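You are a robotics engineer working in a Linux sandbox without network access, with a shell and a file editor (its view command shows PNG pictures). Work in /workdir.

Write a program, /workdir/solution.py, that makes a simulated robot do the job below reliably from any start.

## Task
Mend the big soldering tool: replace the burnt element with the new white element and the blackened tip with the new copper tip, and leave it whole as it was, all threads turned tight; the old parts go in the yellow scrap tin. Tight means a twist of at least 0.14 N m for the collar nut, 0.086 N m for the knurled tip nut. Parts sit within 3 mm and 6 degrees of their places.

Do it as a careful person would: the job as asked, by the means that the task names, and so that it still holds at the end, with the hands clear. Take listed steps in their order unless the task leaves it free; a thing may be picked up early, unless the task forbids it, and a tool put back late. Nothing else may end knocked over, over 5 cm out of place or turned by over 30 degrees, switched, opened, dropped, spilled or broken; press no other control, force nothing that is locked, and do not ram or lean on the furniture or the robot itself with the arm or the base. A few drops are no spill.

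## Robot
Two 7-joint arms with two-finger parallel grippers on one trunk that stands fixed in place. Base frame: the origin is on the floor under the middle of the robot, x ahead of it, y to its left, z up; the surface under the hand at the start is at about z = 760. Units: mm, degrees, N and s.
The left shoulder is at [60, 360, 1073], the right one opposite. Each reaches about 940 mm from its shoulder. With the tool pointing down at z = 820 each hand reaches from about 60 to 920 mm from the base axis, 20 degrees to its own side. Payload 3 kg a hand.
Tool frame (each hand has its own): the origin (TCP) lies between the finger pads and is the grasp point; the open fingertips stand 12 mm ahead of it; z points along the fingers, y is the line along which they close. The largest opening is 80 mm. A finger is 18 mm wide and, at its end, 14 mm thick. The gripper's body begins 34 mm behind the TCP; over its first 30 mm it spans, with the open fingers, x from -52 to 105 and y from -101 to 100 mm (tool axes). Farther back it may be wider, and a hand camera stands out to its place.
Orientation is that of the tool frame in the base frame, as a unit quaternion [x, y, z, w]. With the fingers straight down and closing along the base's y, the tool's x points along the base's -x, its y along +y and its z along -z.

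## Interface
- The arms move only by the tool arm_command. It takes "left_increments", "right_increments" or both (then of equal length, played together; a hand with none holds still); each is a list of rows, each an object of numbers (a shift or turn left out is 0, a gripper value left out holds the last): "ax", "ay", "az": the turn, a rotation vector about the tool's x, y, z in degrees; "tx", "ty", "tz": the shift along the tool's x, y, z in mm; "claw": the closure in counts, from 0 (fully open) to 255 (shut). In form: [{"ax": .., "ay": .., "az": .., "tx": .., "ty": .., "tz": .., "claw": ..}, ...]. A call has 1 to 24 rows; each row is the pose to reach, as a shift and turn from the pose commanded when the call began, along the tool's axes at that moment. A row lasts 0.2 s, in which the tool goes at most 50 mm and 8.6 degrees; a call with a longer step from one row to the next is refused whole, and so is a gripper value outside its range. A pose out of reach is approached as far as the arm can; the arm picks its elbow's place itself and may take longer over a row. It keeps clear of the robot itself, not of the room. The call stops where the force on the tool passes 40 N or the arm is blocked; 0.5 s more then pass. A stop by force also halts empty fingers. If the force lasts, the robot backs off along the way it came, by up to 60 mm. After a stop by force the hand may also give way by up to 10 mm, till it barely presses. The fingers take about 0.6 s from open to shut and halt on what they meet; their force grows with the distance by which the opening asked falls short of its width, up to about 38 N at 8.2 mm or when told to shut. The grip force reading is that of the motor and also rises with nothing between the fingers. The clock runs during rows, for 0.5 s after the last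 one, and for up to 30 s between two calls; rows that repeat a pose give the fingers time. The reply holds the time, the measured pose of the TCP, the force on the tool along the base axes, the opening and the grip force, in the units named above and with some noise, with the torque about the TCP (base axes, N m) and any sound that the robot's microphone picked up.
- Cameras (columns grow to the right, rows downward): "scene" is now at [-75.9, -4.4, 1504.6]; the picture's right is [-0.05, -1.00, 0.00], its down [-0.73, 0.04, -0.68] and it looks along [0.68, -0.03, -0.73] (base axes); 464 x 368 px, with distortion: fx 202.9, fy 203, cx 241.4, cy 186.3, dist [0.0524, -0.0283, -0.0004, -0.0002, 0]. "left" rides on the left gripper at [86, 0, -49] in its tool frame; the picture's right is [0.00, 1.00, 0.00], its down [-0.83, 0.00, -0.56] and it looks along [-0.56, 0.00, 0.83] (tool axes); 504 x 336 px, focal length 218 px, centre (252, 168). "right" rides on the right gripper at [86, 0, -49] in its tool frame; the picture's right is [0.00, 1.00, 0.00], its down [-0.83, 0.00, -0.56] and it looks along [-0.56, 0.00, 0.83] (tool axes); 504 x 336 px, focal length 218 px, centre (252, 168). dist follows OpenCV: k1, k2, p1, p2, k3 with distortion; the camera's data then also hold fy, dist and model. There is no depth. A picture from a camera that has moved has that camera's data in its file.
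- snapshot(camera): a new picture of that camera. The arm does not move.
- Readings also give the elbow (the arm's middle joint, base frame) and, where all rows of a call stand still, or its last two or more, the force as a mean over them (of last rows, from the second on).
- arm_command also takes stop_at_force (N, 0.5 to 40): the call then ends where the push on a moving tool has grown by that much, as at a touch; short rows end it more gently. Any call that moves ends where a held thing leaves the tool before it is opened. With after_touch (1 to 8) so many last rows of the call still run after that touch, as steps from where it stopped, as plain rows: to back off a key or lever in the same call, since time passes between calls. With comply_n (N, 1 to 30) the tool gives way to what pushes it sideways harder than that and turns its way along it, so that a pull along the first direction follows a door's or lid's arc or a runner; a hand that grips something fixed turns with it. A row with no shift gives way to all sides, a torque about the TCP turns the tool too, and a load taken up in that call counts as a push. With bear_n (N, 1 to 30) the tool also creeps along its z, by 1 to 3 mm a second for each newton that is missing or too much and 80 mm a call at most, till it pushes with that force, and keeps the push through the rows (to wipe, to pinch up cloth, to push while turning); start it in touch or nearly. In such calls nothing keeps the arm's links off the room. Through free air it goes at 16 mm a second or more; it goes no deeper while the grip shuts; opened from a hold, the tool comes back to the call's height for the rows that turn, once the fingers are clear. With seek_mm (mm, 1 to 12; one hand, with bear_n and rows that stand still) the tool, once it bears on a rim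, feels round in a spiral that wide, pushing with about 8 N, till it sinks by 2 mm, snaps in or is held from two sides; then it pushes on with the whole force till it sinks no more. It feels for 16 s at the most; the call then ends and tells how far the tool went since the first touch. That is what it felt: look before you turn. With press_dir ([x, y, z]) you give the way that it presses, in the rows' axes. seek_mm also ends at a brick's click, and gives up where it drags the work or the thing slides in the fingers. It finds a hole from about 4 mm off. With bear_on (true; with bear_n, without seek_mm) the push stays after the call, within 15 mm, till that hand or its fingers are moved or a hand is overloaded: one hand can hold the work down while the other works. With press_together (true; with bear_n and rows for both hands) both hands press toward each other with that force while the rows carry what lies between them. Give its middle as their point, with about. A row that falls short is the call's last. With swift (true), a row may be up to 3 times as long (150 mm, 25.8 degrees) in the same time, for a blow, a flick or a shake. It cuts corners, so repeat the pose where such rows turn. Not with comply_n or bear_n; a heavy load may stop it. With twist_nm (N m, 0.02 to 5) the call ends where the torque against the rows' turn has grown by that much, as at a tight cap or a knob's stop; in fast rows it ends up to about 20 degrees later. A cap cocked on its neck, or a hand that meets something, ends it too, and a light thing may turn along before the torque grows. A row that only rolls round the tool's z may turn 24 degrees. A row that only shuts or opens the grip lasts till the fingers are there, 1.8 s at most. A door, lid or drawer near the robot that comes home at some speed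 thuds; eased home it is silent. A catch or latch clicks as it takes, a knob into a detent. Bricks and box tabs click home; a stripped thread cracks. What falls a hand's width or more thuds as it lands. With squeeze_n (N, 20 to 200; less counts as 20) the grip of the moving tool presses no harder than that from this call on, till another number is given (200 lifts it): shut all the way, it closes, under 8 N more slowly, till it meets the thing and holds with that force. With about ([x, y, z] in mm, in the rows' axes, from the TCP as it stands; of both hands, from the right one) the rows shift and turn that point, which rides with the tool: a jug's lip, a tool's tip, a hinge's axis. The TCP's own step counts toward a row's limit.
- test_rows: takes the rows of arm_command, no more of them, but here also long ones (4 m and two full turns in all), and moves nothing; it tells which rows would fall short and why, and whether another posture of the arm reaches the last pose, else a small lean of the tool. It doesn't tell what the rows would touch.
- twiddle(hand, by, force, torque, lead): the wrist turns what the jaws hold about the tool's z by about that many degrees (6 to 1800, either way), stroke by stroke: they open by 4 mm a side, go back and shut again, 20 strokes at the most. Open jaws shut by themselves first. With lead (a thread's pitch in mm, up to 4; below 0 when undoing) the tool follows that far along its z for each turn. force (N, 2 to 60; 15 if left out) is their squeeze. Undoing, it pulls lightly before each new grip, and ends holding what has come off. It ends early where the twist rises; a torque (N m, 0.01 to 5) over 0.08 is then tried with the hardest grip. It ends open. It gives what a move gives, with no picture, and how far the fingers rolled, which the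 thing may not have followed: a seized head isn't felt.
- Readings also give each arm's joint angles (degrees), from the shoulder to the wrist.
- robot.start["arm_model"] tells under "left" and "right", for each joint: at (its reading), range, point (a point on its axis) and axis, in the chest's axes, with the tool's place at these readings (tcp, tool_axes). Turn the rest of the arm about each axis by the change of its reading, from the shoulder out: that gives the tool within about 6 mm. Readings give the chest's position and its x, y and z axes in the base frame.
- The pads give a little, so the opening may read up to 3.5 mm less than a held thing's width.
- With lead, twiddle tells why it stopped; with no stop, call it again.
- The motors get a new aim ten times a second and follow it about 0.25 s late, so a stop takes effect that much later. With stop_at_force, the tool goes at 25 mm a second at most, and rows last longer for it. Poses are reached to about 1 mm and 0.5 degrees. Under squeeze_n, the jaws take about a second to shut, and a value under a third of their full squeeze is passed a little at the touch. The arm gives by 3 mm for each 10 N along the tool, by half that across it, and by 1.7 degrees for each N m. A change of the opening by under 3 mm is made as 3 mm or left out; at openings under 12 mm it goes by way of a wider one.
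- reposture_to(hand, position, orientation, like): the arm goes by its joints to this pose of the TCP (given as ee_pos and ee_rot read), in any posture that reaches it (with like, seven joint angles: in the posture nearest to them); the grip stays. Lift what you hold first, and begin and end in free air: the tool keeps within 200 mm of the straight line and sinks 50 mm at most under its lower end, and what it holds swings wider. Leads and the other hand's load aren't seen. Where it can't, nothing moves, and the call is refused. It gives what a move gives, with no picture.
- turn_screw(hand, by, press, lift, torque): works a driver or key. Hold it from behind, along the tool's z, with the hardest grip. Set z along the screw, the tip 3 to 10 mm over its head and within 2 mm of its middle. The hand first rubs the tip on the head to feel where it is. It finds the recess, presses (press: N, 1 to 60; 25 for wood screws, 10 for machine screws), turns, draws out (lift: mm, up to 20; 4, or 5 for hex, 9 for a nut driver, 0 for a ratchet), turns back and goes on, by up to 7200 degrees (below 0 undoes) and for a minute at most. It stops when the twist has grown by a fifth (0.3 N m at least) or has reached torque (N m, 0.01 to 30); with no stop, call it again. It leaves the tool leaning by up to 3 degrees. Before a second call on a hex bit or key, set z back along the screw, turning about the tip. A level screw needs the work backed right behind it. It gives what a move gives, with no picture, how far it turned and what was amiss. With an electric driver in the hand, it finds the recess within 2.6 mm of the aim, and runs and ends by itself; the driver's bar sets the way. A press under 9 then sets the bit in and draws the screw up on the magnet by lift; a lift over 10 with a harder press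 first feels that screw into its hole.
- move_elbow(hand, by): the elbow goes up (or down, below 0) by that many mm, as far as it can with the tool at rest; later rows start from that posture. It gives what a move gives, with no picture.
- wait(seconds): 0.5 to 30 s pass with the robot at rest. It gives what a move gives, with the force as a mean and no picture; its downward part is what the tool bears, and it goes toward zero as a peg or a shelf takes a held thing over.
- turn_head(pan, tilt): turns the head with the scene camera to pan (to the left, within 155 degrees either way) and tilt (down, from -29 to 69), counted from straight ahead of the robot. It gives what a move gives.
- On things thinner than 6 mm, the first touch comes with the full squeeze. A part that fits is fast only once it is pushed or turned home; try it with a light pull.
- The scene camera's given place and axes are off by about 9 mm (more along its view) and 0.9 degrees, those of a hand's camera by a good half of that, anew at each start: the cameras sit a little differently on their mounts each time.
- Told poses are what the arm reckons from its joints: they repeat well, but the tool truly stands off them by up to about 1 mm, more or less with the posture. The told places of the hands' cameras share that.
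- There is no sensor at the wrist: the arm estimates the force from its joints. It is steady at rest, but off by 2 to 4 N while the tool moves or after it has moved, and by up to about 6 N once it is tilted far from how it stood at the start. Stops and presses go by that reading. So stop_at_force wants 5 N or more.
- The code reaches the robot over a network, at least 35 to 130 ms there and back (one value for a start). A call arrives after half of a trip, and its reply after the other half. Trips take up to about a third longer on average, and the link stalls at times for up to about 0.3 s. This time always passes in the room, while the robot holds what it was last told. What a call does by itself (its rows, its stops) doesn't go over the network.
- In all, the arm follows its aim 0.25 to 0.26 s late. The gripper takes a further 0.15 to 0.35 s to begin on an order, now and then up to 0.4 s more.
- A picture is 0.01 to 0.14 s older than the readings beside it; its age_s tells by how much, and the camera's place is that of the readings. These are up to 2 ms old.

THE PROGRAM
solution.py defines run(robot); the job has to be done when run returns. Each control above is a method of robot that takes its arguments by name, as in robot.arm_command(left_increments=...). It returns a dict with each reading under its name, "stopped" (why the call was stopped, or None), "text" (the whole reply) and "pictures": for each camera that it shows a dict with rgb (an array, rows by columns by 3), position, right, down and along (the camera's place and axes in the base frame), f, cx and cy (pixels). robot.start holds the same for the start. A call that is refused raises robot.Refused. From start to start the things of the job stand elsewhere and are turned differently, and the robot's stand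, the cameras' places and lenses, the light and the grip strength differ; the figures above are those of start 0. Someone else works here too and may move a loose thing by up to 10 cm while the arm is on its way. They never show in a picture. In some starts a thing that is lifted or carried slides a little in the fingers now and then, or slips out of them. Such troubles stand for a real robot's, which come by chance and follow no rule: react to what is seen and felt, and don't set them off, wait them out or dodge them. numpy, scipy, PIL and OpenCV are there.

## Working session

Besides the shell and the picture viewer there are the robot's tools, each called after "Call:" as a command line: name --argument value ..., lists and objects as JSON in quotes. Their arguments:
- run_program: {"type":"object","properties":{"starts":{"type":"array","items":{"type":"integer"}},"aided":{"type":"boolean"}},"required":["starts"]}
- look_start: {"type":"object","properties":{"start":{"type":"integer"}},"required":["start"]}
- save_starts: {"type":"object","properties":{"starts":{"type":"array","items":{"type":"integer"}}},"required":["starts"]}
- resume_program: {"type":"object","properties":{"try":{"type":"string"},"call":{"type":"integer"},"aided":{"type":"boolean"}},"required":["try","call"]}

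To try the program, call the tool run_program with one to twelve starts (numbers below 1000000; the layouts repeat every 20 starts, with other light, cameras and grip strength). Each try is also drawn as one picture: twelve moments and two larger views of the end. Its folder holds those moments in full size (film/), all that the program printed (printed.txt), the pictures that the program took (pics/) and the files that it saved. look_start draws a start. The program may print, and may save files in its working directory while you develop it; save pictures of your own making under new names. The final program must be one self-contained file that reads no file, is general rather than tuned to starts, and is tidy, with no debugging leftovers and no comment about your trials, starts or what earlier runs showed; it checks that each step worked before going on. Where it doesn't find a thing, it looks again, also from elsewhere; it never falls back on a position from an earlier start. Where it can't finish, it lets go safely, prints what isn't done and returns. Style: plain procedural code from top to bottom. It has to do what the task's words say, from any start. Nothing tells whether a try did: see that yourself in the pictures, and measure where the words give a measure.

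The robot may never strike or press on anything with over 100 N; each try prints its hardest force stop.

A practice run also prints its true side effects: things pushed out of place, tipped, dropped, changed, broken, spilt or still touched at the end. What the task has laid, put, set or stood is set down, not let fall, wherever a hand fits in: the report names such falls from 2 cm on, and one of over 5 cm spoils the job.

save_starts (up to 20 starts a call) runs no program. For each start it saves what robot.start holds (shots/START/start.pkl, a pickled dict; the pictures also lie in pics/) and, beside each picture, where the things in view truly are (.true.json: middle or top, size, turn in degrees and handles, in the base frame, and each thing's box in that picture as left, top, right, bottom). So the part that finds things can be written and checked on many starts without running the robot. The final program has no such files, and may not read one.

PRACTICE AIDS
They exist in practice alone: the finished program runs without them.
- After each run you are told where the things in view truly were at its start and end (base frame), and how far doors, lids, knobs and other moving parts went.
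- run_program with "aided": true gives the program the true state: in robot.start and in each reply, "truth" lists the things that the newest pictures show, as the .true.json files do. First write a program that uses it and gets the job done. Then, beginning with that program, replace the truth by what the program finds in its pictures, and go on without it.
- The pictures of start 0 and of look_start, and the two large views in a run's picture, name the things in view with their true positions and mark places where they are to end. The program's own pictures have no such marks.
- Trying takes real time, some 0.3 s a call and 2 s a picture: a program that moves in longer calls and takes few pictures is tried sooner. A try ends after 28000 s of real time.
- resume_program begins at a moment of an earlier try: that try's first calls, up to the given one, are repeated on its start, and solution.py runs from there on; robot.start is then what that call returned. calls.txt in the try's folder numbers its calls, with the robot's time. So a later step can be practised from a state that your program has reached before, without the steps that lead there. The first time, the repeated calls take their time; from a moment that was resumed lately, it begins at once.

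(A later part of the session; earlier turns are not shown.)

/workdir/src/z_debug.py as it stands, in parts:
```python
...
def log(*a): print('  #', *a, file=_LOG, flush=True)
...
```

```bash
cd /workdir; cat src/d_bench.py
```

```text
# ---------------------------------------------------------------- the bench

# grip: TCP over the foot; width: of the part there; seat: its foot over the bench when built in;
# lead: how far it slides on or in; pull: the most that lifting it may take.
# The barrel carries shield and collar; the head is the barrel with tip, sleeve and tip nut screwed on.
PARTS = {
    "tip nut": dict(shape="tip nut", grip=17.5, width=20.0, seat=172.0, lead=48, pull=9),
    "sleeve": dict(shape="sleeve", grip=17.5, width=11.0, seat=180.0, lead=40, pull=15),
    "old tip": dict(shape="tip", grip=36.0, width=8.0, seat=162.0, lead=16, pull=30),
    "barrel": dict(shape="barrel", grip=58.0, width=13.3, seat=116.0, lead=65, pull=12),
    "spacer": dict(shape="spacer", grip=23.5, width=27.4, seat=100.0, lead=56, pull=30),
    "old element": dict(shape="element", grip=55.0, width=8.0, seat=90.0, lead=10, pull=38),
    "new element": dict(shape="element", grip=55.0, width=8.0, seat=91.0, lead=10, pull=38),
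    "new tip": dict(shape="tip", grip=37.0, width=8.0, seat=161.0, lead=16, pull=30),
    "head": dict(shape="head", grip=71.5, width=20.0, seat=116.0, lead=65, pull=12),
}
LEANING_GRIP = (19.5, -36.0)  # only a leaning hand reaches well down the spacer with its palm clear of the element
TRAVEL = 275.0  # TCP over the bench at which every carried part clears the tool
RACK_HEIGHT = 18.0
COLLAR_FOOT = 91.0
COLLAR_TRAVEL = 7.0  # from tight to free
COLLAR_TILT = -77.0  # a nearly level hand passes under the tip
SWING_BEGIN, SWING_MIDDLE, SWING_END = 62.0, 105.0, 152.0  # turns of that hand, clear of leaflet and joint ends
NUT_FOOT = 168.0
NUT_GRIP = 20.6  # for turning, with the palm clear of the tip
SURE_MATCH = 0.22
TIN_MATCH = 0.45
# Offsets tried in turn where a part catches: along the pads, across them.
NUDGES = [(1, 0), (-1, 0), (0, 1), (0, -1), (2.2, 0), (-2.2, 0), (1.2, 1.2), (-1.2, -1.2), (1.2, -1.2), (-1.2, 1.2),
          (3.5, 0), (-3.5, 0)]
# Spots beside the stand for the parts that go back: towards the leaflet, away from the rack.
SPOTS = [(-60, 130), (-18, 108), (45, 140), (-90, 180), (-85, 70), (-15, 165), (30, 185), (-100, 125), (-100, 0),
         (-85, -70), (-50, -105), (-95, -130), (-45, -160)]


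def above(point, height):
    return level(point, S["table"] + height)


def on_tool(height):
    return above(S["axis"], height)


def shape_of(name):
    return SHAPES[PARTS[name]["shape"]]


def standing_shape(name):
    """The outline of a standing part, less what the rack hides."""
    if name.startswith("new"):
        return [(radius, max(height, RACK_HEIGHT - 2)) for radius, height in shape_of(name)[1:]]
    return shape_of(name)


def beyond_tin(points):
    """How far points lie outside the tin, seen from above."""
    return np.maximum(np.abs((points - S["tin"]) @ heading(S["tin yaw"])) - TIN_SIZE[0] / 2,
                      np.abs((points - S["tin"]) @ heading(S["tin yaw"] + 90)) - TIN_SIZE[1] / 2)


def clearance(point, yaw, tilt=0.0, opening=30.0, apart_from=None):
    """The least gap between the hand at that pose and what stands on the bench."""
    body = [(x, y, z) for z in (-34, -64, -100) for x in (-32, 0, 32) for y in range(-100, 101, 10)]
    body += [(x, y, z) for z in (-34, -64) for x in (-52, 50, 70, 90, 105) for y in (-30, 0, 30)]
    body += [(x, y, z) for z in (-130, -160, -190) for x in (-50, 0, 50) for y in (-50, -20, 20, 50)]
    body += [(x, side * (opening / 2 + out), z) for x in (-9, 9) for side in (-1, 1)
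             for out, z in ((0, 12), (14, 12), (18, -10), (35, -30))]
    body = point + np.array(body) @ attitude(yaw, tilt).T
    height = body[:, 2] - S["table"]
    posts = [(S["axis"], 22, 130), (S["axis"], 50, 35)]
    for name, foot in [(name, on_tool(PARTS[name]["seat"])) for name in S["built in"]] + list(S["places"].items()):
        radius, length = np.max(shape_of(name), axis=0)
        if name != apart_from:
            posts.append((foot, radius, foot[2] - S["table"] + length))
    gaps = [np.maximum(np.linalg.norm((body - foot)[:, :2], axis=1) - radius, height - top)
            for foot, radius, top in posts]
    gaps.append(S["leaflet"] + np.minimum(height * S["lean"], 55) - (body - S["axis"]) @ heading(S["ahead"]))
    if apart_from != "tin":
        gaps.append(np.maximum(beyond_tin(body), height - TIN_SIZE[2]))
    return float(np.min(gaps))


def wrist_can(yaw):
    return -90 <= yaw - S["radial"] <= 180


def grips(name):
    """The ways of holding a part, best first, as TCP over its foot and tilt of the hand."""
    return ([LEANING_GRIP] if name == "spacer" else []) + [(PARTS[name]["grip"], 0.0)]


def held_tilt():
    return S["grip"][1] if S["holding"] else 0.0


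def free_yaw(name, foot, grip):
    """The turn of the hand that leaves most room for that grip on a part there, or None if there is no room."""
    point, tilt, opening = foot + grip[0] * UP, grip[1], PARTS[name]["width"] + 16
    gaps = {yaw: min(clearance(point, yaw, tilt, opening, name), clearance(point + 32 * UP, yaw, 0, opening, name), 12)
            for yaw in S["usual yaw"] + np.arange(-180, 181, 15)
            if wrist_can(yaw) and (not tilt or yaw - S["radial"] < 100)}
    yaw = max(gaps, key=lambda yaw: gaps[yaw] - 0.03 * abs(yaw - S["usual yaw"]))
    return yaw if gaps[yaw] > 2 else None


def rise():
    """Straight up to travel height; empty fingers turn down on the way."""
    height = S["aim"][2] - S["table"]
    if abs(S["tilt"]) > 5 and height < 125:
        go(above(S["aim"], 130))
    if abs(S["tilt"]) > 1 or height < TRAVEL - 2:
        go(above(S["aim"], max(TRAVEL, height)), S["yaw"], held_tilt())


def rest():
    rise()
    go(level(S["aim"], max(S["aim"][2], REST[2] - 60)))
    go(REST, 0, 0)


def straighten_arm():
    """The shoulder winds up as the arm works. Unwind it in free air before a joint runs out."""
    if abs(S["reply"]["right_joint angles"][2]) > 25:
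        rest()
        note(S["robot"].reposture_to(hand="right", position=S["reply"]["right_ee_pos"],
                                     orientation=S["reply"]["right_ee_rot"], like=REST_POSTURE))
        dbg_move([], {"reposture": 1})  #DBG
        adopt_measured()


def over_tool(height, yaw, opening=None):
    """Bring the hand over the tool, no lower than that height, and turn it there."""
    if np.linalg.norm((S["aim"] - S["axis"])[:2]) > 5:
        rise()
    go(on_tool(max(S["aim"][2] - S["table"], height)), opening=opening)
    go(S["aim"], yaw, 0)


# ---------------------------------------------------------------- finding the things

def photo(camera="right"):
    reply = S["robot"].snapshot(camera=camera)
    listen(reply)
    dbg_snap(reply, camera)  #DBG
    return prepared(reply["pictures"][camera], S["mount"] if camera == "right" else np.zeros(6))


def look(point, yaw, tilt=0.0, **options):
    """A picture from that pose, taken at rest."""
    poses = line(point, yaw, tilt)
    why = follow(poses + poses[-1:] * 2, **options)
    if why:
        raise GiveUp(f"a move was stopped: {why}")
    return photo()


def look_round_tool():
    over_tool(242, S["radial"] + 160)
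    return [look(on_tool(242), S["radial"] + turn) for turn in (160, 70, -20)]


def park_left_arm():
    way = np.array([400.0, 400.0, 1200.0]) - S["reply"]["left_ee_pos"]
    way = Rotation.from_quat(S["reply"]["left_ee_rot"]).inv().apply(way)
    count = min(24, math.ceil(np.linalg.norm(way) / 40))
    rows = [dict(zip(("tx", "ty", "tz"), map(float, way * (k + 1) / count))) for k in range(count)]
    note(S["robot"].arm_command(left_increments=rows))


def calibrate_over(middle):
    """Find how the hand camera sits, and the bench top. Gives the pictures and the points seen in them."""
    S["radial"] = radial = bearing(middle - RIGHT_SHOULDER)
    go(above(middle, 360), radial - 60, 0, opening=80)
    aside = 60 * heading(radial + 30)
    poses = [(0, 350, -60, 0), (1, 300, -60, 0), (-1, 300, -60, 0), (0, 295, -60, 20), (0, 295, -60, -20)]
    poses += [(0, 285, turn, 0) for turn in (-85, -30, 30, 90, 150)]
    views = [look(above(middle + step * aside, height), radial + turn, tilt) for step, height, turn, tilt in poses]
    S["mount"], points = calibrate(views)
    points = points[np.linalg.norm((points - middle)[:, :2], axis=1) < 420]
    S["table"] = table_height(points)
    return [prepared(view, S["mount"]) for view in views], points


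def find_tool():
    """Find the tool and the leaflet behind it. Gives the pictures of the bench."""
    for pan in (None, 0, -30, 30):
        if pan is not None:
            rest()
            note(S["robot"].turn_head(pan=pan, tilt=45))
        middle, clarity = spot_tool(photo("scene"), S["table"])
        if clarity < 0.5:
            continue
        views, points = calibrate_over(middle)
        S["axis"], match = locate(views[-5:], SHAPES["tool"], above(middle, COLLAR_FOOT), 75)
        spot, normal, count = leaning_plane(points, S["table"])
        log("TOOL", "%.2f %.2f" % (clarity, match), count, len(points))  #DBG
        if match > SURE_MATCH and count > 20:
            break
    else:
        raise GiveUp("the soldering tool is not to be seen")
    S["radial"] = bearing(S["axis"] - RIGHT_SHOULDER)
    close = look_round_tool()
    S["axis"] = locate(close, SHAPES["tool"], S["axis"], 3)[0]
    S["nut height"] = height_of(close, NUT_ON_TOOL, on_tool(NUT_FOOT))[0]
    S["ahead"] = bearing(-normal)
    S["leaflet"] = (spot - on_tool(0)) @ normal / (heading(S["ahead"]) @ normal)
    S["lean"] = normal[2] / np.linalg.norm(normal[:2])
    return views


def search(name, around):
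    """Look over the bench from above for a standing part that is not where it was expected."""
    rise()
    others = [foot for other, foot in S["places"].items() if other != name] + [S["axis"]]
    others += [] if name.startswith("new") else S["rack holes"]
    for centre, reach in ((around, 75), (around, 150), (S["axis"], 270)):
        views = [look(above(centre, TRAVEL), S["radial"] + turn) for turn in (-60, 30, 120)]
        foot, match = locate(views, standing_shape(name), above(centre, 0), reach, avoid=others)
        log("SEARCH", name, foot, "%.2f" % match)  #DBG
        if match > SURE_MATCH:
            return foot
    raise GiveUp(f"the {name} is not to be found standing on the bench")


def find_tin():
    """Find the tin from above. Gives how much of its floor is covered."""
    rise()
    sweep = [S["radial"] + turn for turn in (-60, 30, 120)]
    for centre, yaws, reach in ((S["tin"], [S["usual yaw"]], 130), (S["tin"], sweep, 200), (S["axis"], sweep, 300)):
        views = [look(above(centre, TRAVEL), yaw) for yaw in yaws]
        tin, tin_yaw, match = spot_tin(views, above(centre, 0), reach)
        log("TIN", tin, tin_yaw, "%.2f" % match, [tin_filling(view, tin, tin_yaw) for view in views])  #DBG
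        if match > TIN_MATCH:
            S["tin"], S["tin yaw"] = tin, tin_yaw
            return tin_filling(views[0], tin, tin_yaw)
    raise GiveUp("the scrap tin is not to be seen")


def survey():
    """Find the tool, the new parts and the tin."""
    S["built in"] = {"tip nut", "sleeve", "old tip", "barrel", "spacer", "old element"}
    park_left_arm()
    views = find_tool()
    guess = spot_copper(views, on_tool(0))
    for name, reach in (("new tip", 8), ("new element", 60)):
        foot, match = locate(views, standing_shape(name), guess, reach, avoid=S["places"].values())
        log("NEW", name, foot, "%.2f" % match)  #DBG
        S["places"][name] = guess = foot if match > SURE_MATCH - 0.06 else search(name, guess)
    S["rack holes"] = [guess + hole * (S["places"]["new tip"] - guess) for hole in range(4)]
    S["rack side"] = np.sign((guess - S["axis"]) @ heading(S["ahead"] + 90))
    S["usual yaw"] = S["ahead"] + 35 * S["rack side"]
    S["tin"], S["tin yaw"], match = spot_tin(views, on_tool(0))
    log("SURVEY", S["mount"], "table %.1f" % S["table"], "axis", S["axis"], "nut %.1f" % S["nut height"], "ahead %.1f leaflet %.1f" % (S["ahead"], S["leaflet"]), S["tin"], S["tin yaw"], "%.2f" % match)  #DBG
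    if match < TIN_MATCH:
        find_tin()


def crosswise_pose(name, foot, yaw):
    """The lowest pose over a part from which the hand can look across its gripping turn and swing back."""
    for height in (112, 145, 175, 205, 235):
        for turn in (90, -90, 70, -70):
            gaps = [clearance(above(foot, height), yaw + turn * share, 0, PARTS[name]["width"] + 16, name)
                    for share in np.linspace(0, 1, 7)]
            if height > shape_of(name)[-1][1] + 40 and wrist_can(yaw + turn) and min(gaps) > 10:
                return above(foot, height), yaw + turn
    return above(foot, TRAVEL), yaw + (90 if wrist_can(yaw + 90) else -90)


def find_again(name):
    """Measure from two sides where a part stands. The hand ends over it, open and turned for the grip."""
    shape, foot = standing_shape(name), S["places"][name]
    for _ in range(4):
        roomy = [grip for grip in grips(name) if free_yaw(name, foot, grip) is not None]
        if roomy:
            yaw = free_yaw(name, foot, roomy[0])
            point, across = crosswise_pose(name, foot, yaw)
            rise()
            go(above(foot, TRAVEL), across, 0, opening=PARTS[name]["width"] + 16)
            views = [look(point, across)]
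            seen, match = locate(views, shape, foot, 8)
            log("HIGH", name, seen - foot, "%.2f" % match, point[2], across, yaw)  #DBG
            if match > SURE_MATCH - 0.04:
                go(point, yaw, 0)
                views.append(look(level(seen, foot[2] + shape[-1][1] + 36), yaw))
                seen, match = locate(views, shape, level(seen, foot[2]), 4)
                log("CLOSE", name, seen, seen - foot, "%.2f" % match, dbg_true(name, seen))  #DBG
                if match > SURE_MATCH:
                    S["places"][name] = above(seen, 0) if abs(seen[2] - S["table"]) < 4 else seen
                    return S["places"][name], yaw, roomy[0]
        foot = search(name, foot)
    raise GiveUp(f"the {name} is not to be found where the hand can take it")
```

```bash
cd /workdir; cat dev/collar2.py; cat dev/sliptest.py; cat dev/exp.sh; ls runs | tail -30
```

```text
import re,glob,sys
for d in sorted(sum([glob.glob('/workdir/runs/%s*'%a) for a in sys.argv[1:]],[])):
    L=open(d+'/log.txt').read().split('\n'); out=[]; prev=1620; py=None; g=None; C=[]
    for i,l in enumerate(L):
        m=re.match(r'  # COLLAR (\S+)',l)
        if m: C.append(float(m[1])); prev=1620
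        m=re.match(r'  # TIGHTEN (-?\d+) (\d) \[(.*?)\] true(\(old\))? \[(.*?)\] yaw (-?\d+)',l)
        if m:
            nxt=next(x for x in L[i+1:] if ' jaws<' in x); mo=float(re.search(r' M (\S+)',nxt)[1].split(',')[2])
            g=[re.search(r' g (\S+)',x)[1] for x in L[max(0,i-8):i] if 'grip_collar' in x][-1:]
            y=int(m[6]); dy='' if py is None else (py-y+90)%360-90; py=y
            out.append((prev-int(m[1]),int(m[2]),float(m[3].split(',')[2])-mo,dy)); prev=int(m[1])
    if not out: continue
    free=[o for o in out if o[3]=='' or o[3]>35]; tight=[o for o in out if o[3]!='' and o[3]<=35]
    print(d[-9:],'g',g,'seen %.1f'%(C[-1]-C[0]),'n',len(free),'false',[o[0] for o in free[:-1] if o[1]],'dM %.2f..%.2f'%(min(o[2] for o in free[:-1]),max(o[2] for o in free[:-1])),'| end',' '.join('%d%s/%.2f/%s'%(o[0],'s'*(o[1]>0),o[2],o[3]) for o in out[len(free)-1:]))

# ---- practice experiment: let parts go on purpose at low heights
_rng = np.random.default_rng(int(_time.time() * 1000) % 100000)
_done = set()
_move0, _lower0 = move, lower
def _slip(tag):
    log('FORCED SLIP', S['holding'], tag)
    r = S['robot'].arm_command(right_increments=[{'claw': closure(S['width'] + 5)}]); listen(r); dbg_truth(r)
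    note(S['robot'].arm_command(right_increments=[{'claw': 255}])); dbg_move([], {})
    raise Dropped
def _want(tag):
    key = (S['holding'], tag, S['holding'] in S['places'])
    if key in _done: return False
    _done.add(key)
    return _rng.random() < 0.3
def move(point, yaw=None, tilt=None, step=40.0, **options):
    caller = _sys._getframe(1).f_code.co_name
    if S['holding'] and caller == 'take' and step == 4 and _want('lift'):
        h = _rng.uniform(15, 38)
        if not _move0(point - (38 - h) * UP, step=4, **options): _slip('lift %.0f' % h)
    if S['holding'] and caller == 'lower' and step == 1.25 and _want('down ' + _sys._getframe(2).f_code.co_name):
        h = min(_rng.uniform(10, 35), S['aim'][2] - point[2] + 2)
        if not _move0(point + (h - 3) * UP, step=1.25, **options): _slip('down %.0f %s' % (h, _sys._getframe(2).f_code.co_name))
    return _move0(point, yaw, tilt, step, **options)
#!/bin/bash
cd /workdir; cat src/[a-y]_*.py src/z_debug.py $1 > solution.py; python3 -m py_compile solution.py && rm -rf __pycache__
036_start67
036_start71
036_start73
037_start60
038_start60
039_start60
040_start80
040_start82
040_start85
040_start87
040_start88
040_start89
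040_start91
040_start95
041_start100
041_start101
041_start102
041_start103
041_start105
041_start108
041_start111
041_start113
042_start120
042_start121
042_start122
042_start123
042_start124
042_start125
042_start128
042_start133
```

```bash
cd /workdir; python3 dev/collar2.py 040 041 042 | cut -c1-330; grep -n "TIGHTEN\|COLLAR" runs/042_start128/log.txt | tail -24 | cut -c1-200
```

```text
0_start80 g ['33.5'] seen -0.1 n 14 false [] dM -0.04..0.12 | end 90/0.84/87 2s/0.42/0 0s/0.34/0 1s/0.30/0
0_start82 g ['28.2'] seen 0.0 n 14 false [] dM -0.24..0.06 | end 90/0.07/90 37s/0.03/3 82s/0.59/0 90/0.04/0 3s/0.29/0 14s/0.61/0 26s/0.91/0
0_start85 g ['22.8'] seen 1.4 n 14 false [] dM -0.05..0.09 | end 90/0.24/88 21s/0.48/1 20s/0.54/0 20s/0.59/0
0_start88 g ['40.1'] seen -0.5 n 14 false [] dM -0.05..0.27 | end 90/0.23/90 21s/0.69/1 88s/0.65/0 2s/0.40/0
0_start89 g ['32.1'] seen -0.5 n 14 false [] dM -0.23..0.04 | end 90/0.18/89 90/0.37/7 58s/0.73/0 58s/0.30/0 26s/0.72/0
0_start91 g ['39.7'] seen -2.6 n 14 false [] dM -0.02..0.19 | end 90/0.28/89 4s/0.44/1 1s/0.29/0 1s/0.49/0
0_start95 g ['22.9'] seen -1.6 n 14 false [] dM -0.12..0.20 | end 90/0.35/90 25s/0.65/5 90/0.27/0 24s/0.43/0 90/0.13/0 90/0.09/0 89/0.20/0
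_start100 g ['28.1'] seen 0.3 n 14 false [] dM -0.13..0.09 | end 90/0.13/89 28s/0.45/8 29s/0.27/-1 27s/0.58/1
_start101 g ['39.1'] seen 0.0 n 14 false [] dM -0.22..0.12 | end 90/0.26/89 8s/0.48/2 90/-0.04/0 6s/0.58/0 90/0.36/0 5s/0.50/0 23s/0.60/0 7s/0.34/0
_start102 g ['25.8'] seen 1.9 n 14 false [90] dM -0.26..0.17 | end 76s/0.62/72 75s/0.38/0 73s/0.09/0 73s/0.26/0 78s/0.44/0
_start103 g ['27.3'] seen 1.6 n 14 false [] dM -0.10..0.11 | end 90/0.18/89 71s/0.52/6 26s/0.37/0 90/0.23/0 90/0.37/0 25s/0.51/0 24s/0.22/0 26s/0.55/0
_start105 g ['26.7'] seen -0.1 n 14 false [] dM -0.11..0.06 | end 90/0.34/86 90/0.34/0 90/0.62/0 90/0.23/0 90/0.36/0
_start108 g ['23.7'] seen -2.2 n 14 false [] dM -0.09..0.14 | end 90/0.14/88 82s/0.43/1 15s/-0.09/0 43s/0.48/0
_start111 g ['27.5'] seen 0.1 n 14 false [] dM -0.22..0.18 | end 90/0.20/90 17s/0.06/2 86s/0.52/0 9s/0.21/0
_start113 g ['26.8'] seen 0.4 n 14 false [] dM -0.19..0.27 | end 90/0.47/89 41s/0.52/0 90/0.58/0 90/0.31/0 21s/0.40/0 90/0.34/0 39s/0.58/0
_start120 g ['22.3'] seen -0.3 n 14 false [] dM -0.11..0.15 | end 90/0.35/89 90/0.26/3 90/0.44/0 90/0.35/0 17s/0.30/0 89/0.16/0
_start122 g ['24.2'] seen 0.7 n 14 false [] dM 0.00..0.11 | end 90/0.19/89 24s/0.55/2 18s/0.22/0 20s/0.55/0
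_start123 g ['42.3'] seen -1.1 n 14 false [91] dM -0.08..0.20 | end 76s/0.74/77 5s/0.62/0 15s/0.57/0
_start125 g ['25.9'] seen -0.2 n 14 false [] dM -0.22..0.13 | end 90/0.20/87 90/0.27/0 90/0.36/0 90/0.19/0 90/0.34/0
_start128 g ['29.0'] seen 1.7 n 11 false [66, 71, 49, 71, 70, 64, 52, 66] dM 0.00..0.22 | end 70s/-0.02/84
_start133 g ['27.4'] seen -0.1 n 14 false [] dM -0.19..0.19 | end 90/0.32/85 19s/0.46/0 88s/0.19/0 46s/0.36/0
301:  # COLLAR 88.3 0.33 true [ 1.4 -0.6 -2. ] yaw -90 tilt 0
441:  # COLLAR 94.4 0.32 true [ 1.4 -0.6  5. ] yaw 178 tilt 0
1118:  # COLLAR 94.3 0.30 true [ 1.4 -0.6  5. ] yaw 39 tilt 0
1277:  # COLLAR 94.5 0.30 true [ 1.4 -0.6  5. ] yaw -52 tilt 0
1287:  # TIGHTEN 1554 1 [-0.16, -0.17, 0.39] true [ 1.4 -0.6  5. ] yaw -130 tilt 0
1297:  # TIGHTEN 1483 2 [-0.16, -0.23, 0.5] true [ 1.4 -0.6  4. ] yaw 145 tilt 0
1306:  # TIGHTEN 1434 3 [-0.12, -0.14, 0.32] true [ 1.4 -0.6  4. ] yaw 84 tilt 0
1312:  # COLLAR 92.3 0.30 true [ 1.4 -0.6  4. ] yaw 82 tilt 0
1322:  # TIGHTEN 1549 1 [-0.07, -0.42, 0.54] true [ 1.4 -0.6  4. ] yaw -1 tilt 0
1328:  # TIGHTEN 1459 0 [-0.24, -0.42, 0.52] true [ 1.4 -0.6  3. ] yaw -92 tilt 0
1337:  # TIGHTEN 1389 1 [-0.21, -0.3, 0.35] true [ 1.4 -0.6  3. ] yaw -175 tilt 0
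1346:  # TIGHTEN 1325 2 [-0.15, -0.33, 0.36] true [ 1.4 -0.6  2. ] yaw 109 tilt 0
1353:  # TIGHTEN 1235 0 [-0.29, -0.46, 0.35] true [ 1.4 -0.6  2. ] yaw 18 tilt 0
1362:  # TIGHTEN 1183 1 [-0.09, -0.4, 0.38] true [ 1.4 -0.6  1. ] yaw -47 tilt 0
1371:  # TIGHTEN 1117 2 [-0.31, -0.39, 0.45] true [ 1.4 -0.6  1. ] yaw -127 tilt 0
1381:  # TIGHTEN 1047 3 [-0.06, -0.37, 0.3] true [ 1.4 -0.6  0. ] yaw 149 tilt 0
1387:  # COLLAR 90.0 0.35 true [ 1.4 -0.6  1. ] yaw 148 tilt 0
```

```bash
cd /workdir; grep -l crack runs/*/log.txt runs/*/printed.txt 2>/dev/null | head; for s in 125 133; do echo == $s; grep -n "FORCED\|DROPPED\|STUCK\|MISSED\|STEP\|CAUGHT" runs/042_start$s/log.txt | cut -c1-170; done
```

```text
== 125
1:  # STEP find the tool and the parts
38:  # STEP undo the tip nut
138:  # STEP take off the tip nut
174:  # STEP take off the sleeve
216:  # STEP scrap the blackened tip
258:  # STEP undo the collar nut
354:  # STEP lift off barrel, shield and collar
408:  # STEP take off the spacer
446:  # STEP scrap the burnt element
490:  # STEP fit the white element
538:  # STEP push the element home
553:  # STEP put back the spacer
609:  # STEP put back barrel, shield and collar
666:  # STEP fit the copper tip
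688:  # FORCED SLIP new tip lift 18
692:  # DROPPED new tip [651.6  41.4 815.7] true [ -0.6   0.6 -54.7] yaw 45 tilt 1
749:  # STEP put back the sleeve
793:  # FORCED SLIP sleeve down 22 feel_in
797:  # DROPPED sleeve [531.5 -36.  981. ] true [ -1.5   0.  -41. ] yaw -113 tilt 0
842:  # STEP put back the tip nut
864:  # DROPPED tip nut [397.8 -85.7 816.6] true [ -4.8  -2.3 -56.6] yaw 42 tilt 37
912:  # CAUGHT tip nut 11.4
927:  # STEP tighten the tip nut
1074:  # STEP tighten the collar nut
1150:  # FORCED SLIP head lift 34
1154:  # DROPPED head [532.  -35.5 982.3] true [  -1.     0.5 -106.3] yaw -113 tilt 0
1392:  # STEP take the hand clear
== 133
1:  # STEP find the tool and the parts
38:  # STEP undo the tip nut
139:  # STEP take off the tip nut
179:  # STEP take off the sleeve
221:  # STEP scrap the blackened tip
261:  # STEP undo the collar nut
355:  # STEP lift off barrel, shield and collar
404:  # STEP take off the spacer
420:  # DROPPED spacer [564.3 -70.7 919. ] true [  0.7   0.7 -59. ] yaw -119 tilt 0
459:  # STEP scrap the burnt element
501:  # STEP fit the white element
552:  # STEP push the element home
565:  # STEP put back the spacer
621:  # STEP put back barrel, shield and collar
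646:  # FORCED SLIP barrel lift 35
649:  # DROPPED barrel [ 495.7 -202.3  853.7] true [  1.3   1.3 -93.7] yaw -104 tilt 0
695:  # FORCED SLIP barrel down 19 feel_in
698:  # DROPPED barrel [565.2 -70.4 954.4] true [  0.8  -0.6 -78.4] yaw -103 tilt 0
716:  # STUCK barrel [ 0.1 -0.2  7.9]
765:  # STEP fit the copper tip
820:  # STEP put back the sleeve
867:  # FORCED SLIP sleeve down 14 feel_in
871:  # DROPPED sleeve [565.4 -70.5 972.9] true [  0.6  -0.5 -32.9] yaw -121 tilt 1
922:  # STEP put back the tip nut
963:  # FORCED SLIP tip nut down 11 feel_in
966:  # DROPPED tip nut [563.7 -70.9 961.9] true [  2.3  -0.1 -29.9] yaw 48 tilt 0
984:  # STUCK tip nut [0.4 0.2 9.1]
1003:  # STUCK tip nut [ 0.2 -0.6  7.6]
1020:  # STUCK tip nut [ 0.2 -0.5  6.7]
1039:  # STUCK tip nut [ 0.4 -0.3  8.3]
1089:  # STEP tighten the tip nut
1234:  # STEP tighten the collar nut
1289:  # FORCED SLIP head lift 36
1293:  # DROPPED head [564.8 -71.2 984.1] true [   1.2    0.2 -108.1] yaw -85 tilt 0
1310:  # STUCK head [-0.8 -0.1  7.4]
1388:  # FORCED SLIP head down 12 park
1392:  # DROPPED head [ 430.1 -120.3  845.3] true [ -0.1   0.3 -85.3] yaw -84 tilt 0
1413:  # FORCED SLIP head lift 22
1416:  # DROPPED head [ 428.5 -119.7  854.9] true [  1.5  -0.3 -94.9] yaw -85 tilt 0
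1532:  # CAUGHT head 39.9
1547:  # CAUGHT head 40.0
1562:  # CAUGHT head 40.3
1723:  # STEP take the hand clear
```

```bash
cd /workdir; cat src/b_vision.py src/c_find.py
```

```text
# ---------------------------------------------------------------- seeing

# Outlines as (radius, height): from the foot, over the top, to the rim of the bore.
TIN_SIZE = (120.0, 75.0, 22.0)
SHAPES = {
    "tip nut": [(10.2, 0), (10.2, 13.5), (9.8, 14), (9.8, 17), (6.1, 17)],
    "sleeve": [(6.8, 0), (6.8, 1.2), (5.6, 1.2), (5.6, 18), (4.3, 18)],
    "tip": [(4, 0), (4, 16), (6.8, 16), (6.8, 18), (4.1, 18), (4.1, 38), (0.5, 58)],
    "barrel": [(20, 0), (20, 31), (12.3, 32), (12.3, 34), (6.8, 34), (6.8, 62), (5, 62)],
    "head": [(20, 0), (20, 31), (12.3, 32), (12.3, 34), (6.8, 34), (6.8, 52), (10.2, 52), (10.2, 65.5), (9.8, 69),
             (5.6, 69), (5.6, 82), (4.1, 82), (4.1, 84), (0.5, 104)],
    "spacer": [(14, 0), (14, 16), (4.5, 16)],
    "element": [(7, 0), (7, 20), (4.2, 20), (4.2, 66)],
    "tool": [(20, 0), (20, 31), (12.3, 32), (12.3, 59), (6.8, 59), (6.8, 77), (10.2, 77), (10.2, 90.5), (9.8, 94),
             (5.6, 94), (5.6, 107), (4.1, 107), (4.1, 109), (0.5, 129)],
}
HANGING_COLLAR = [(20, -25), (20, 6), (12.3, 7)]
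COLLAR_ON_TOOL = [(20, 0), (20, 31), (12.3, 32)]
NUT_ON_TOOL = [(10.2, 0), (10.2, 13.5), (9.8, 14), (9.8, 17), (5.8, 17)]


def placed(view, mount):
    """The camera's place and axes, corrected for how it sits on its mount."""
    told = Rotation.from_matrix([view["right"], view["down"], view["along"]]).as_matrix()
    twist = Rotation.from_rotvec(mount[3:], degrees=True).as_matrix()
    return np.array(view["position"]) + mount[:3] @ told, twist @ told


def prepared(picture, mount):
    view = dict(picture)
    view["eye"], view["axes"] = placed(view, mount)
    shade = cv2.GaussianBlur(np.log(view["rgb"].astype(np.float32) + 40), (0, 0), 0.7)
    view["slope"] = [np.gradient(shade, axis=axis) for axis in (1, 0)]
    return view


def project(view, points):
    local = (points - view["eye"]) @ view["axes"].T
    flat = local[..., :2] / np.maximum(local[..., 2:], 1.0)
    if "dist" in view:
        square = np.minimum((flat ** 2).sum(-1, keepdims=True), 3.0)
        flat = flat * (1 + view["dist"][0] * square + view["dist"][1] * square ** 2)
    return (flat * view["f"] + [view["cx"] - 0.5, view["cy"] - 0.5]).astype(np.float32)


def sample(image, pixels, outside=0.0):
    return cv2.remap(image, pixels, None, cv2.INTER_LINEAR, borderValue=(outside,) * 4)


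def outline(shape, foot, axis, eye):
    """Points and tangents of the edges that a turned part shows to an eye."""
    shape = np.array(shape, float)
    rise = (eye - foot) @ axis
    front = eye - foot - rise * axis
    reach = np.linalg.norm(front)
    frame = np.array([front / reach, np.cross(axis, front / reach), axis])
    points, tangents = [], []
    for radius, height in shape[shape[:, 0] > 2]:
        angle = np.linspace(0, 2 * np.pi, int(16 + 2 * radius), endpoint=False)
        points.append(np.c_[radius * np.cos(angle), radius * np.sin(angle), np.full(len(angle), height)])
        tangents.append(np.c_[-np.sin(angle), np.cos(angle), 0 * angle])
    for (r0, h0), (r1, h1) in zip(shape, shape[1:]):
        if h1 - h0 > 3:
            slant = (r1 - r0) / (h1 - h0)
            cosine = np.clip((r0 + slant * (rise - h0)) / reach, -1, 1)
            for sine in np.array([1, -1]) * math.sqrt(1 - cosine ** 2):
                way = np.array([slant * cosine, slant * sine, 1.0])
                steps = np.arange(0.7, h1 - h0, 1.4)[:, None]
                points.append([r0 * cosine, r0 * sine, h0] + steps * way)
                tangents.append(way + 0 * steps)
    points, tangents = np.vstack(points), np.vstack(tangents)
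    sight = [reach, 0, rise] - points
    sight /= np.linalg.norm(sight, axis=1)[:, None]
    ray = points[:, None] + np.arange(0.7, 110, 0.7)[:, None] * sight[:, None]
    girth = np.interp(ray[..., 2], shape[:, 1] + 1e-6 * np.arange(len(shape)), shape[:, 0], left=0, right=0)
    seen = ~(np.hypot(ray[..., 0], ray[..., 1]) < girth - 0.25).any(1)
    return foot + points[seen] @ frame, tangents[seen] @ frame


def edge_match(view, edges, shifts):
    """For each shift of the edges, how well the picture shows them: 0 not at all, 1 throughout."""
    points, tangents = edges
    along = project(view, points + tangents) - project(view, points)
    along /= np.linalg.norm(along, axis=1)[:, None] + 1e-9
    pixels = project(view, points + shifts[:, None])
    dx, dy = (sample(slope, pixels) for slope in view["slope"])
    across = np.linalg.norm(dx * along[:, 1:] - dy * along[:, :1], axis=2)
    lengthwise = np.linalg.norm(dx * along[:, :1] + dy * along[:, 1:], axis=2)
    return ((across - lengthwise) / (across + lengthwise + 0.1)).mean(1)


def grid(reach, step):
    steps = np.arange(-round(reach / step), round(reach / step) + 1) * step
    return np.array([(x, y, 0.0) for x in steps for y in steps])


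def locate(views, shape, foot, reach=6.0, height_slack=1.0, axis=UP, avoid=()):
    """The foot of a part within reach of a guess, and how well it matches."""
    cells = grid(reach - 15, 30.0) if reach > 20 else np.zeros((1, 3))
    shifts = grid(16.5, 1.5) if reach > 20 else grid(reach, 0.8)
    found = []
    for cell in foot + cells:
        match = np.mean([edge_match(view, outline(shape, cell, axis, view["eye"]), shifts) for view in views], 0)
        for place in avoid:
            match[np.linalg.norm((cell + shifts - place)[:, :2], axis=1) < 12] = -1
        found.append((match.max(), cell + shifts[match.argmax()]))
    results = []
    for _, start in sorted(found, key=lambda entry: -entry[0])[:3]:
        edges = [outline(shape, start, axis, view["eye"]) for view in views]
        shift = np.zeros(3)
        for step in (1.0, 0.7, 0.5, 0.3, 0.2, 0.1):
            trials = shift + step * (np.indices((5, 5, 5)).reshape(3, -1).T - 2)
            match = np.mean([edge_match(view, edge, trials) for view, edge in zip(views, edges)], 0)
            best = (match - 0.004 * (trials[:, 2] / height_slack) ** 2).argmax()
            shift = trials[best]
        results.append((start + shift, float(match[best])))
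    return max(results, key=lambda result: result[1])


def height_of(views, shape, foot, reach=6.0):
    """The height of the foot of a part that stands on a known axis, and how well it matches."""
    shifts = np.arange(-reach, reach, 0.1)[:, None] * UP
    match = np.mean([edge_match(view, outline(shape, foot, UP, view["eye"]), shifts) for view in views], 0)
    return foot[2] + shifts[match.argmax(), 2], float(match.max())


def feature_tracks(views):
    """Rows of (track, view, column, row) for the spots that several pictures share."""
    spots = []
    for view in views:
        grey = cv2.cvtColor(view["rgb"], cv2.COLOR_RGB2GRAY)
        above_fingers = np.zeros_like(grey)
        above_fingers[:int(0.7 * len(grey))] = 255
        finder = cv2.SIFT_create(1200, contrastThreshold=0.02, enable_precise_upscale=True)
        keys, looks = finder.detectAndCompute(grey, above_fingers)
        pixels = np.array([key.pt for key in keys])
        spots.append((pixels, np.sqrt(looks / looks.sum(1, keepdims=True)), *sight_lines(view, pixels, np.zeros(6))))
    tracks, owner = [], {}
    for i, j in zip(*np.triu_indices(len(views), 1)):
        (_, looks_i, eye_i, rays_i), (_, looks_j, eye_j, rays_j) = spots[i], spots[j]
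        normal = np.cross(eye_j - eye_i, rays_i)
        off_plane = np.abs(normal @ rays_j.T) / (np.linalg.norm(normal, axis=1)[:, None] + 1e-9)
        likeness = looks_i @ looks_j.T * (off_plane < 0.08)
        partner = likeness.argmax(1)
        second, first = np.sqrt(np.maximum(2 - 2 * np.partition(likeness, -2, axis=1)[:, -2:], 0)).T
        mutual = likeness.argmax(0)[partner] == np.arange(len(partner))
        for a in np.flatnonzero(mutual & (first < 0.75 * second) & (first < 0.4)):
            track = owner.get((i, a)) or owner.get((j, partner[a]))
            if track is None:
                track = {}
                tracks.append(track)
            track.setdefault(i, a)
            track.setdefault(j, partner[a])
            owner[i, a] = owner[j, partner[a]] = track
    return np.array([(n, i, *spots[i][0][a]) for n, track in enumerate(tracks) for i, a in track.items()])


def sight_lines(view, pixels, mount):
    eye, axes = placed(view, mount)
    rays = np.c_[(pixels + 0.5 - [view["cx"], view["cy"]]) / view["f"], np.ones(len(pixels))] @ axes
    return eye, rays / np.linalg.norm(rays, axis=1)[:, None]


def triangulate(views, tracks, mount):
    """Each row's point in the room, its distance from the eye and its error in pixels."""
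    number = tracks[:, 0].astype(int)
    eyes, rays = np.zeros((2, len(tracks), 3))
    for i, view in enumerate(views):
        rows = tracks[:, 1] == i
        eyes[rows], rays[rows] = sight_lines(view, tracks[rows, 2:], mount)
    across = np.eye(3) - rays[:, :, None] * rays[:, None, :]
    matrix, target = np.zeros((number.max() + 1, 3, 3)) + 1e-9 * np.eye(3), np.zeros((number.max() + 1, 3, 1))
    np.add.at(matrix, number, across)
    np.add.at(target, number, across @ eyes[:, :, None])
    points = np.linalg.solve(matrix, target)[number, :, 0]
    distance = np.linalg.norm(points - eyes, axis=1)
    return points, distance, ((points - eyes) / distance[:, None] - rays) * views[0]["f"]


def calibrate(views):
    """The hand camera's offset on its mount (mm, degrees) and the points that it was found from."""
    tracks, mount = feature_tracks(views), np.zeros(6)
    usual = np.array([5, 5, 8, 0.5, 0.5, 0.5])
    for gate in (8.0, 2.5, 1.2):
        _, distance, error = triangulate(views, tracks, mount)
        wrong = (np.linalg.norm(error, axis=1) > gate) | (distance < 110) | (distance > 900)
        good = tracks[~np.isin(tracks[:, 0], tracks[wrong, 0])]
        mount = optimize.least_squares(lambda m: np.r_[triangulate(views, good, m)[2].ravel(), 0.3 * m / usual],
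                                       mount, loss="soft_l1", f_scale=gate / 5, x_scale=usual).x
    return mount, np.unique(triangulate(views, good, mount)[0], axis=0)


def yellowness(view):
    red, green, blue = np.moveaxis(np.log(view["rgb"].astype(np.float32) + 12), 2, 0)
    yellow = np.minimum(red, green) - blue
    return yellow - np.median(yellow)


def spot_tool(view, table):
    """Where on the bench a dark column with a brass nut stands on light ground, and how clearly."""
    feet = grid(600, 6.0) + [600, 0, table]
    feet = feet.reshape(201, 201, 3)
    side = np.cross(UP, feet - view["eye"])
    side /= np.linalg.norm(side, axis=2, keepdims=True)
    light = cv2.GaussianBlur(np.log(view["rgb"].astype(np.float32).mean(2) + 12), (0, 0), 0.7)
    yellow = cv2.GaussianBlur(yellowness(view), (0, 0), 0.7)

    def at(image, aside, height):
        return sample(image, project(view, feet + aside * side + height * UP), np.nan)

    brass = at(yellow, 0, 177) - np.maximum.reduce([at(yellow, -22, 177), at(yellow, 22, 177), at(yellow, 0, 120)])
    collar = (at(light, -34, 110) + at(light, 34, 110)) / 2 - np.maximum(at(light, -8, 110), at(light, 8, 110))
    stand = np.maximum(at(light, -75, 0), at(light, 75, 0)) - np.maximum(at(light, -22, 10), at(light, 22, 10))
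    clarity = np.nan_to_num(np.minimum.reduce([2 * brass, collar, stand]), nan=-1.0)
    return feet.reshape(-1, 3)[clarity.argmax()], float(clarity.max())


def spot_tin(views, around, reach=260.0):
    """The middle and heading of the yellow tin, and how well it matches."""
    step = 2.0
    side = 2 * round(reach / step) + 1
    places = (grid(reach, step) + around + 0.75 * TIN_SIZE[2] * UP).reshape(side, side, 3)
    votes = np.zeros((side, side), np.float32)
    for view in views:
        yellow = np.clip((yellowness(view) - 0.33) * 8, -1, 1)
        rows, columns = np.indices(yellow.shape) - np.array([view["cy"], view["cx"]])[:, None, None]
        yellow[(rows > 56) | (rows > 0) & (np.abs(columns) < 16)] = 0  # fingers and held part
        votes += sample(yellow, project(view, places)) / len(views)
    offsets = grid(86, step).reshape(87, 87, 3)
    best = (-1.0, None, None)
    for yaw in range(0, 180, 4):
        beyond = np.maximum(np.abs(offsets @ heading(yaw)) - TIN_SIZE[0] / 2,
                            np.abs(offsets @ heading(yaw + 90)) - TIN_SIZE[1] / 2)
        inside, margin = beyond < 0, (beyond > 0) & (beyond < 14)
        match = cv2.filter2D(votes, -1, inside / inside.sum() - 0.5 * margin / margin.sum(),
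                             borderType=cv2.BORDER_CONSTANT) / 1.5
        if match.max() > best[0]:
            best = (float(match.max()), places.reshape(-1, 3)[match.argmax()], yaw)
    return level(best[1], around[2]), best[2], best[0]


def tin_filling(view, tin, yaw):
    """How many square millimetres of the tin's floor are covered."""
    spots = grid(50, 2.0)
    spots = spots[np.abs(spots[:, 1]) <= 28]
    floor = tin + 8 * UP + spots[:, :1] * heading(yaw) + spots[:, 1:2] * heading(yaw + 90)
    yellow = sample(yellowness(view), project(view, floor[None]))
    return 4 * int(np.sum(yellow < 0.5 * np.percentile(yellow, 75)))


def warmth(view, points):
    """How much redder than blue the picture is at those points."""
    red, _, blue = np.log(sample(view["rgb"].astype(np.float32), project(view, points[None]))[0] + 12).T
    return float(np.median(red - blue))


def spot_copper(views, around):
    """The place on the bench where most pictures show an upright copper-red rod."""
    feet = (grid(300, 2.0) + around).reshape(301, 301, 3)
    votes = []
    for view in views:
        red, green, _ = np.moveaxis(np.log(view["rgb"].astype(np.float32) + 30), 2, 0)
        redness = cv2.GaussianBlur(red - green, (0, 0), 0.8)
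        votes.append(np.min([sample(redness, project(view, feet + height * UP)) for height in (24, 32, 40)], 0))
    return feet.reshape(-1, 3)[np.mean(votes, 0).argmax()]


def table_height(points):
    heights = np.sort(points[np.abs(points[:, 2] - TABLE_GUESS) < 80, 2])
    near = np.abs(heights[:, None] - heights) < 3
    return float(np.median(heights[near[near.sum(1).argmax()]]))


def leaning_plane(points, table):
    """The leaflet: a point of it and its normal, which points up and towards the work."""
    points = points[points[:, 2] > table + 15]
    corners = points[np.random.default_rng(0).integers(len(points), size=(3, 1500))]
    normals = np.cross(corners[1] - corners[0], corners[2] - corners[0])
    normals /= np.linalg.norm(normals, axis=1)[:, None] + 1e-9
    near = np.abs(normals @ points.T - (normals * corners[0]).sum(1)[:, None]) < 3
    leaning = (np.abs(normals[:, 2]) > 0.2) & (np.abs(normals[:, 2]) < 0.9)
    sheet = points[near[(near.sum(1) * leaning).argmax()]]
    normal = np.linalg.svd(sheet - sheet.mean(0), full_matrices=False)[2][2]
    return sheet.mean(0), normal * np.sign(normal[2]), len(sheet)
```

```bash
cd /workdir; python3 - <<'E'
import glob,re
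n=0
for d in sorted(glob.glob('runs/0[34]*')):
    try: L=open(d+'/log.txt').read().split('\n')
    except: continue
    if not any('STEP' in l for l in L): continue
    n+=1
    for i,l in enumerate(L):
        if '# DROPPED' in l and not any('FORCED' in x for x in L[i-6:i]):
            prev=[x for x in L[i-6:i] if re.match(r'\d+ ',x)][-1]
            print(d[5:],l[3:100],'|',prev[:60])
print(n)
E
sed -n 858,872p runs/042_start125/log.txt | cut -c1-220
```

```text
040_start87  DROPPED spacer [ 454.2 -131.8 1035.2] true [ -40.2 -100.2 -278.2] yaw 88 tilt 140 | 288 look<check_hold<park p 454.2,-131.8,1035.2 y-10 t0 e 0,0
042_start125  DROPPED tip nut [397.8 -85.7 816.6] true [ -4.8  -2.3 -56.6] yaw 42 tilt 37 | 539 take<transfer<run p 397.8,-85.7,816.6 y-10 t0 e 0,0,0 er
042_start133  DROPPED spacer [564.3 -70.7 919. ] true [  0.7   0.7 -59. ] yaw -119 tilt 0 | 280 take<transfer<run p 564.3,-70.7,919 y-10 t-36 e 0,0,0 er
36
  # HELD tip nut grip [-0.1 -0.  17.3] true-est [ 0.5 -0.3  1.2] tilt 0
538 take<transfer<run p 398.5,-85.5,784.3 y-10 t0 e 0,0.6,-0.4 er -0.2,-0.1,-0.1 F 0.4,-1.5,-0.5 M 0.07,0.08,-0.05 w 20.3 g 26.4 J 50,19,-9,148,11,14,41 stop_at_force=9
      T knurled:398,-85,766-783/50/0
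539 take<transfer<run p 397.8,-85.7,816.6 y-10 t0 e 0,0,0 er 0,0,0 F 1.8,0.7,-2.4 M -0.17,0.13,-0.02 w 0.0 g 18.6 J 52,13,-12,149,8,18,44 stop_at_force=9
     | stopped in row 8 (right hand): the held thing left the tool; the commanded pose is now the measured one
      T knurled:393,-88,760-787/42/37
  # DROPPED tip nut [397.8 -85.7 816.6] true [ -4.8  -2.3 -56.6] yaw 42 tilt 37
540 jaws<transfer<run p 397.8,-85.7,816.5 y-10 t0 e 0,0,-0.1 er 0,0,0 F 2,0.8,-2.4 M -0.17,0.15,-0.02 w 36.0 g 0.1 J 52,13,-12,149,8,18,44
      T knurled:402,-94,760-777/37/0
541 rise<transfer<run p 397.9,-85.8,1036.3 y-10 t0 e 0.1,-0.1,0.1 er -0.2,-0.1,-0.1 F 0,0.1,-0.7 M -0.12,0.07,-0.17 w 36.0 g 0.0 J 51,-17,-12,142,-5,55,53
542 find_again<take<transfer p 398,-85.6,1036.2 y80 t0 e 0.1,0.2,0 er 0.1,0.2,0 F 1.5,0.8,-0.7 M -0.19,0.26,-0.07 w 36.0 g 0.1 J 66,-19,-26,142,-10,55,-34
543 look<find_again<take p 398.3,-86,873.3 y80 t0 e 0.4,-0.2,0.1 er -0.1,0.2,-0.2 F 0,-0.4,-0.1 M -0.04,0.06,-0.1 w 36.0 g 0.1 J 66,3,-26,150,3,27,-43
544 snap right look<find_again<take
  # HIGH tip nut [ 4.9 -9.5  0.6] 0.48 873.1817112913197 80.08953536669875 -9.910464633301238
545 find_again<take<transfer p 398.2,-85.4,873.2 y-10 t0 e 0.3,0.4,0 er 0.1,-0.1,-0.1 F 1.9,-1.1,0.3 M 0,0.26,-0.03 w 36.0 g 0.1 J 67,3,-28,150,3,27,47
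```

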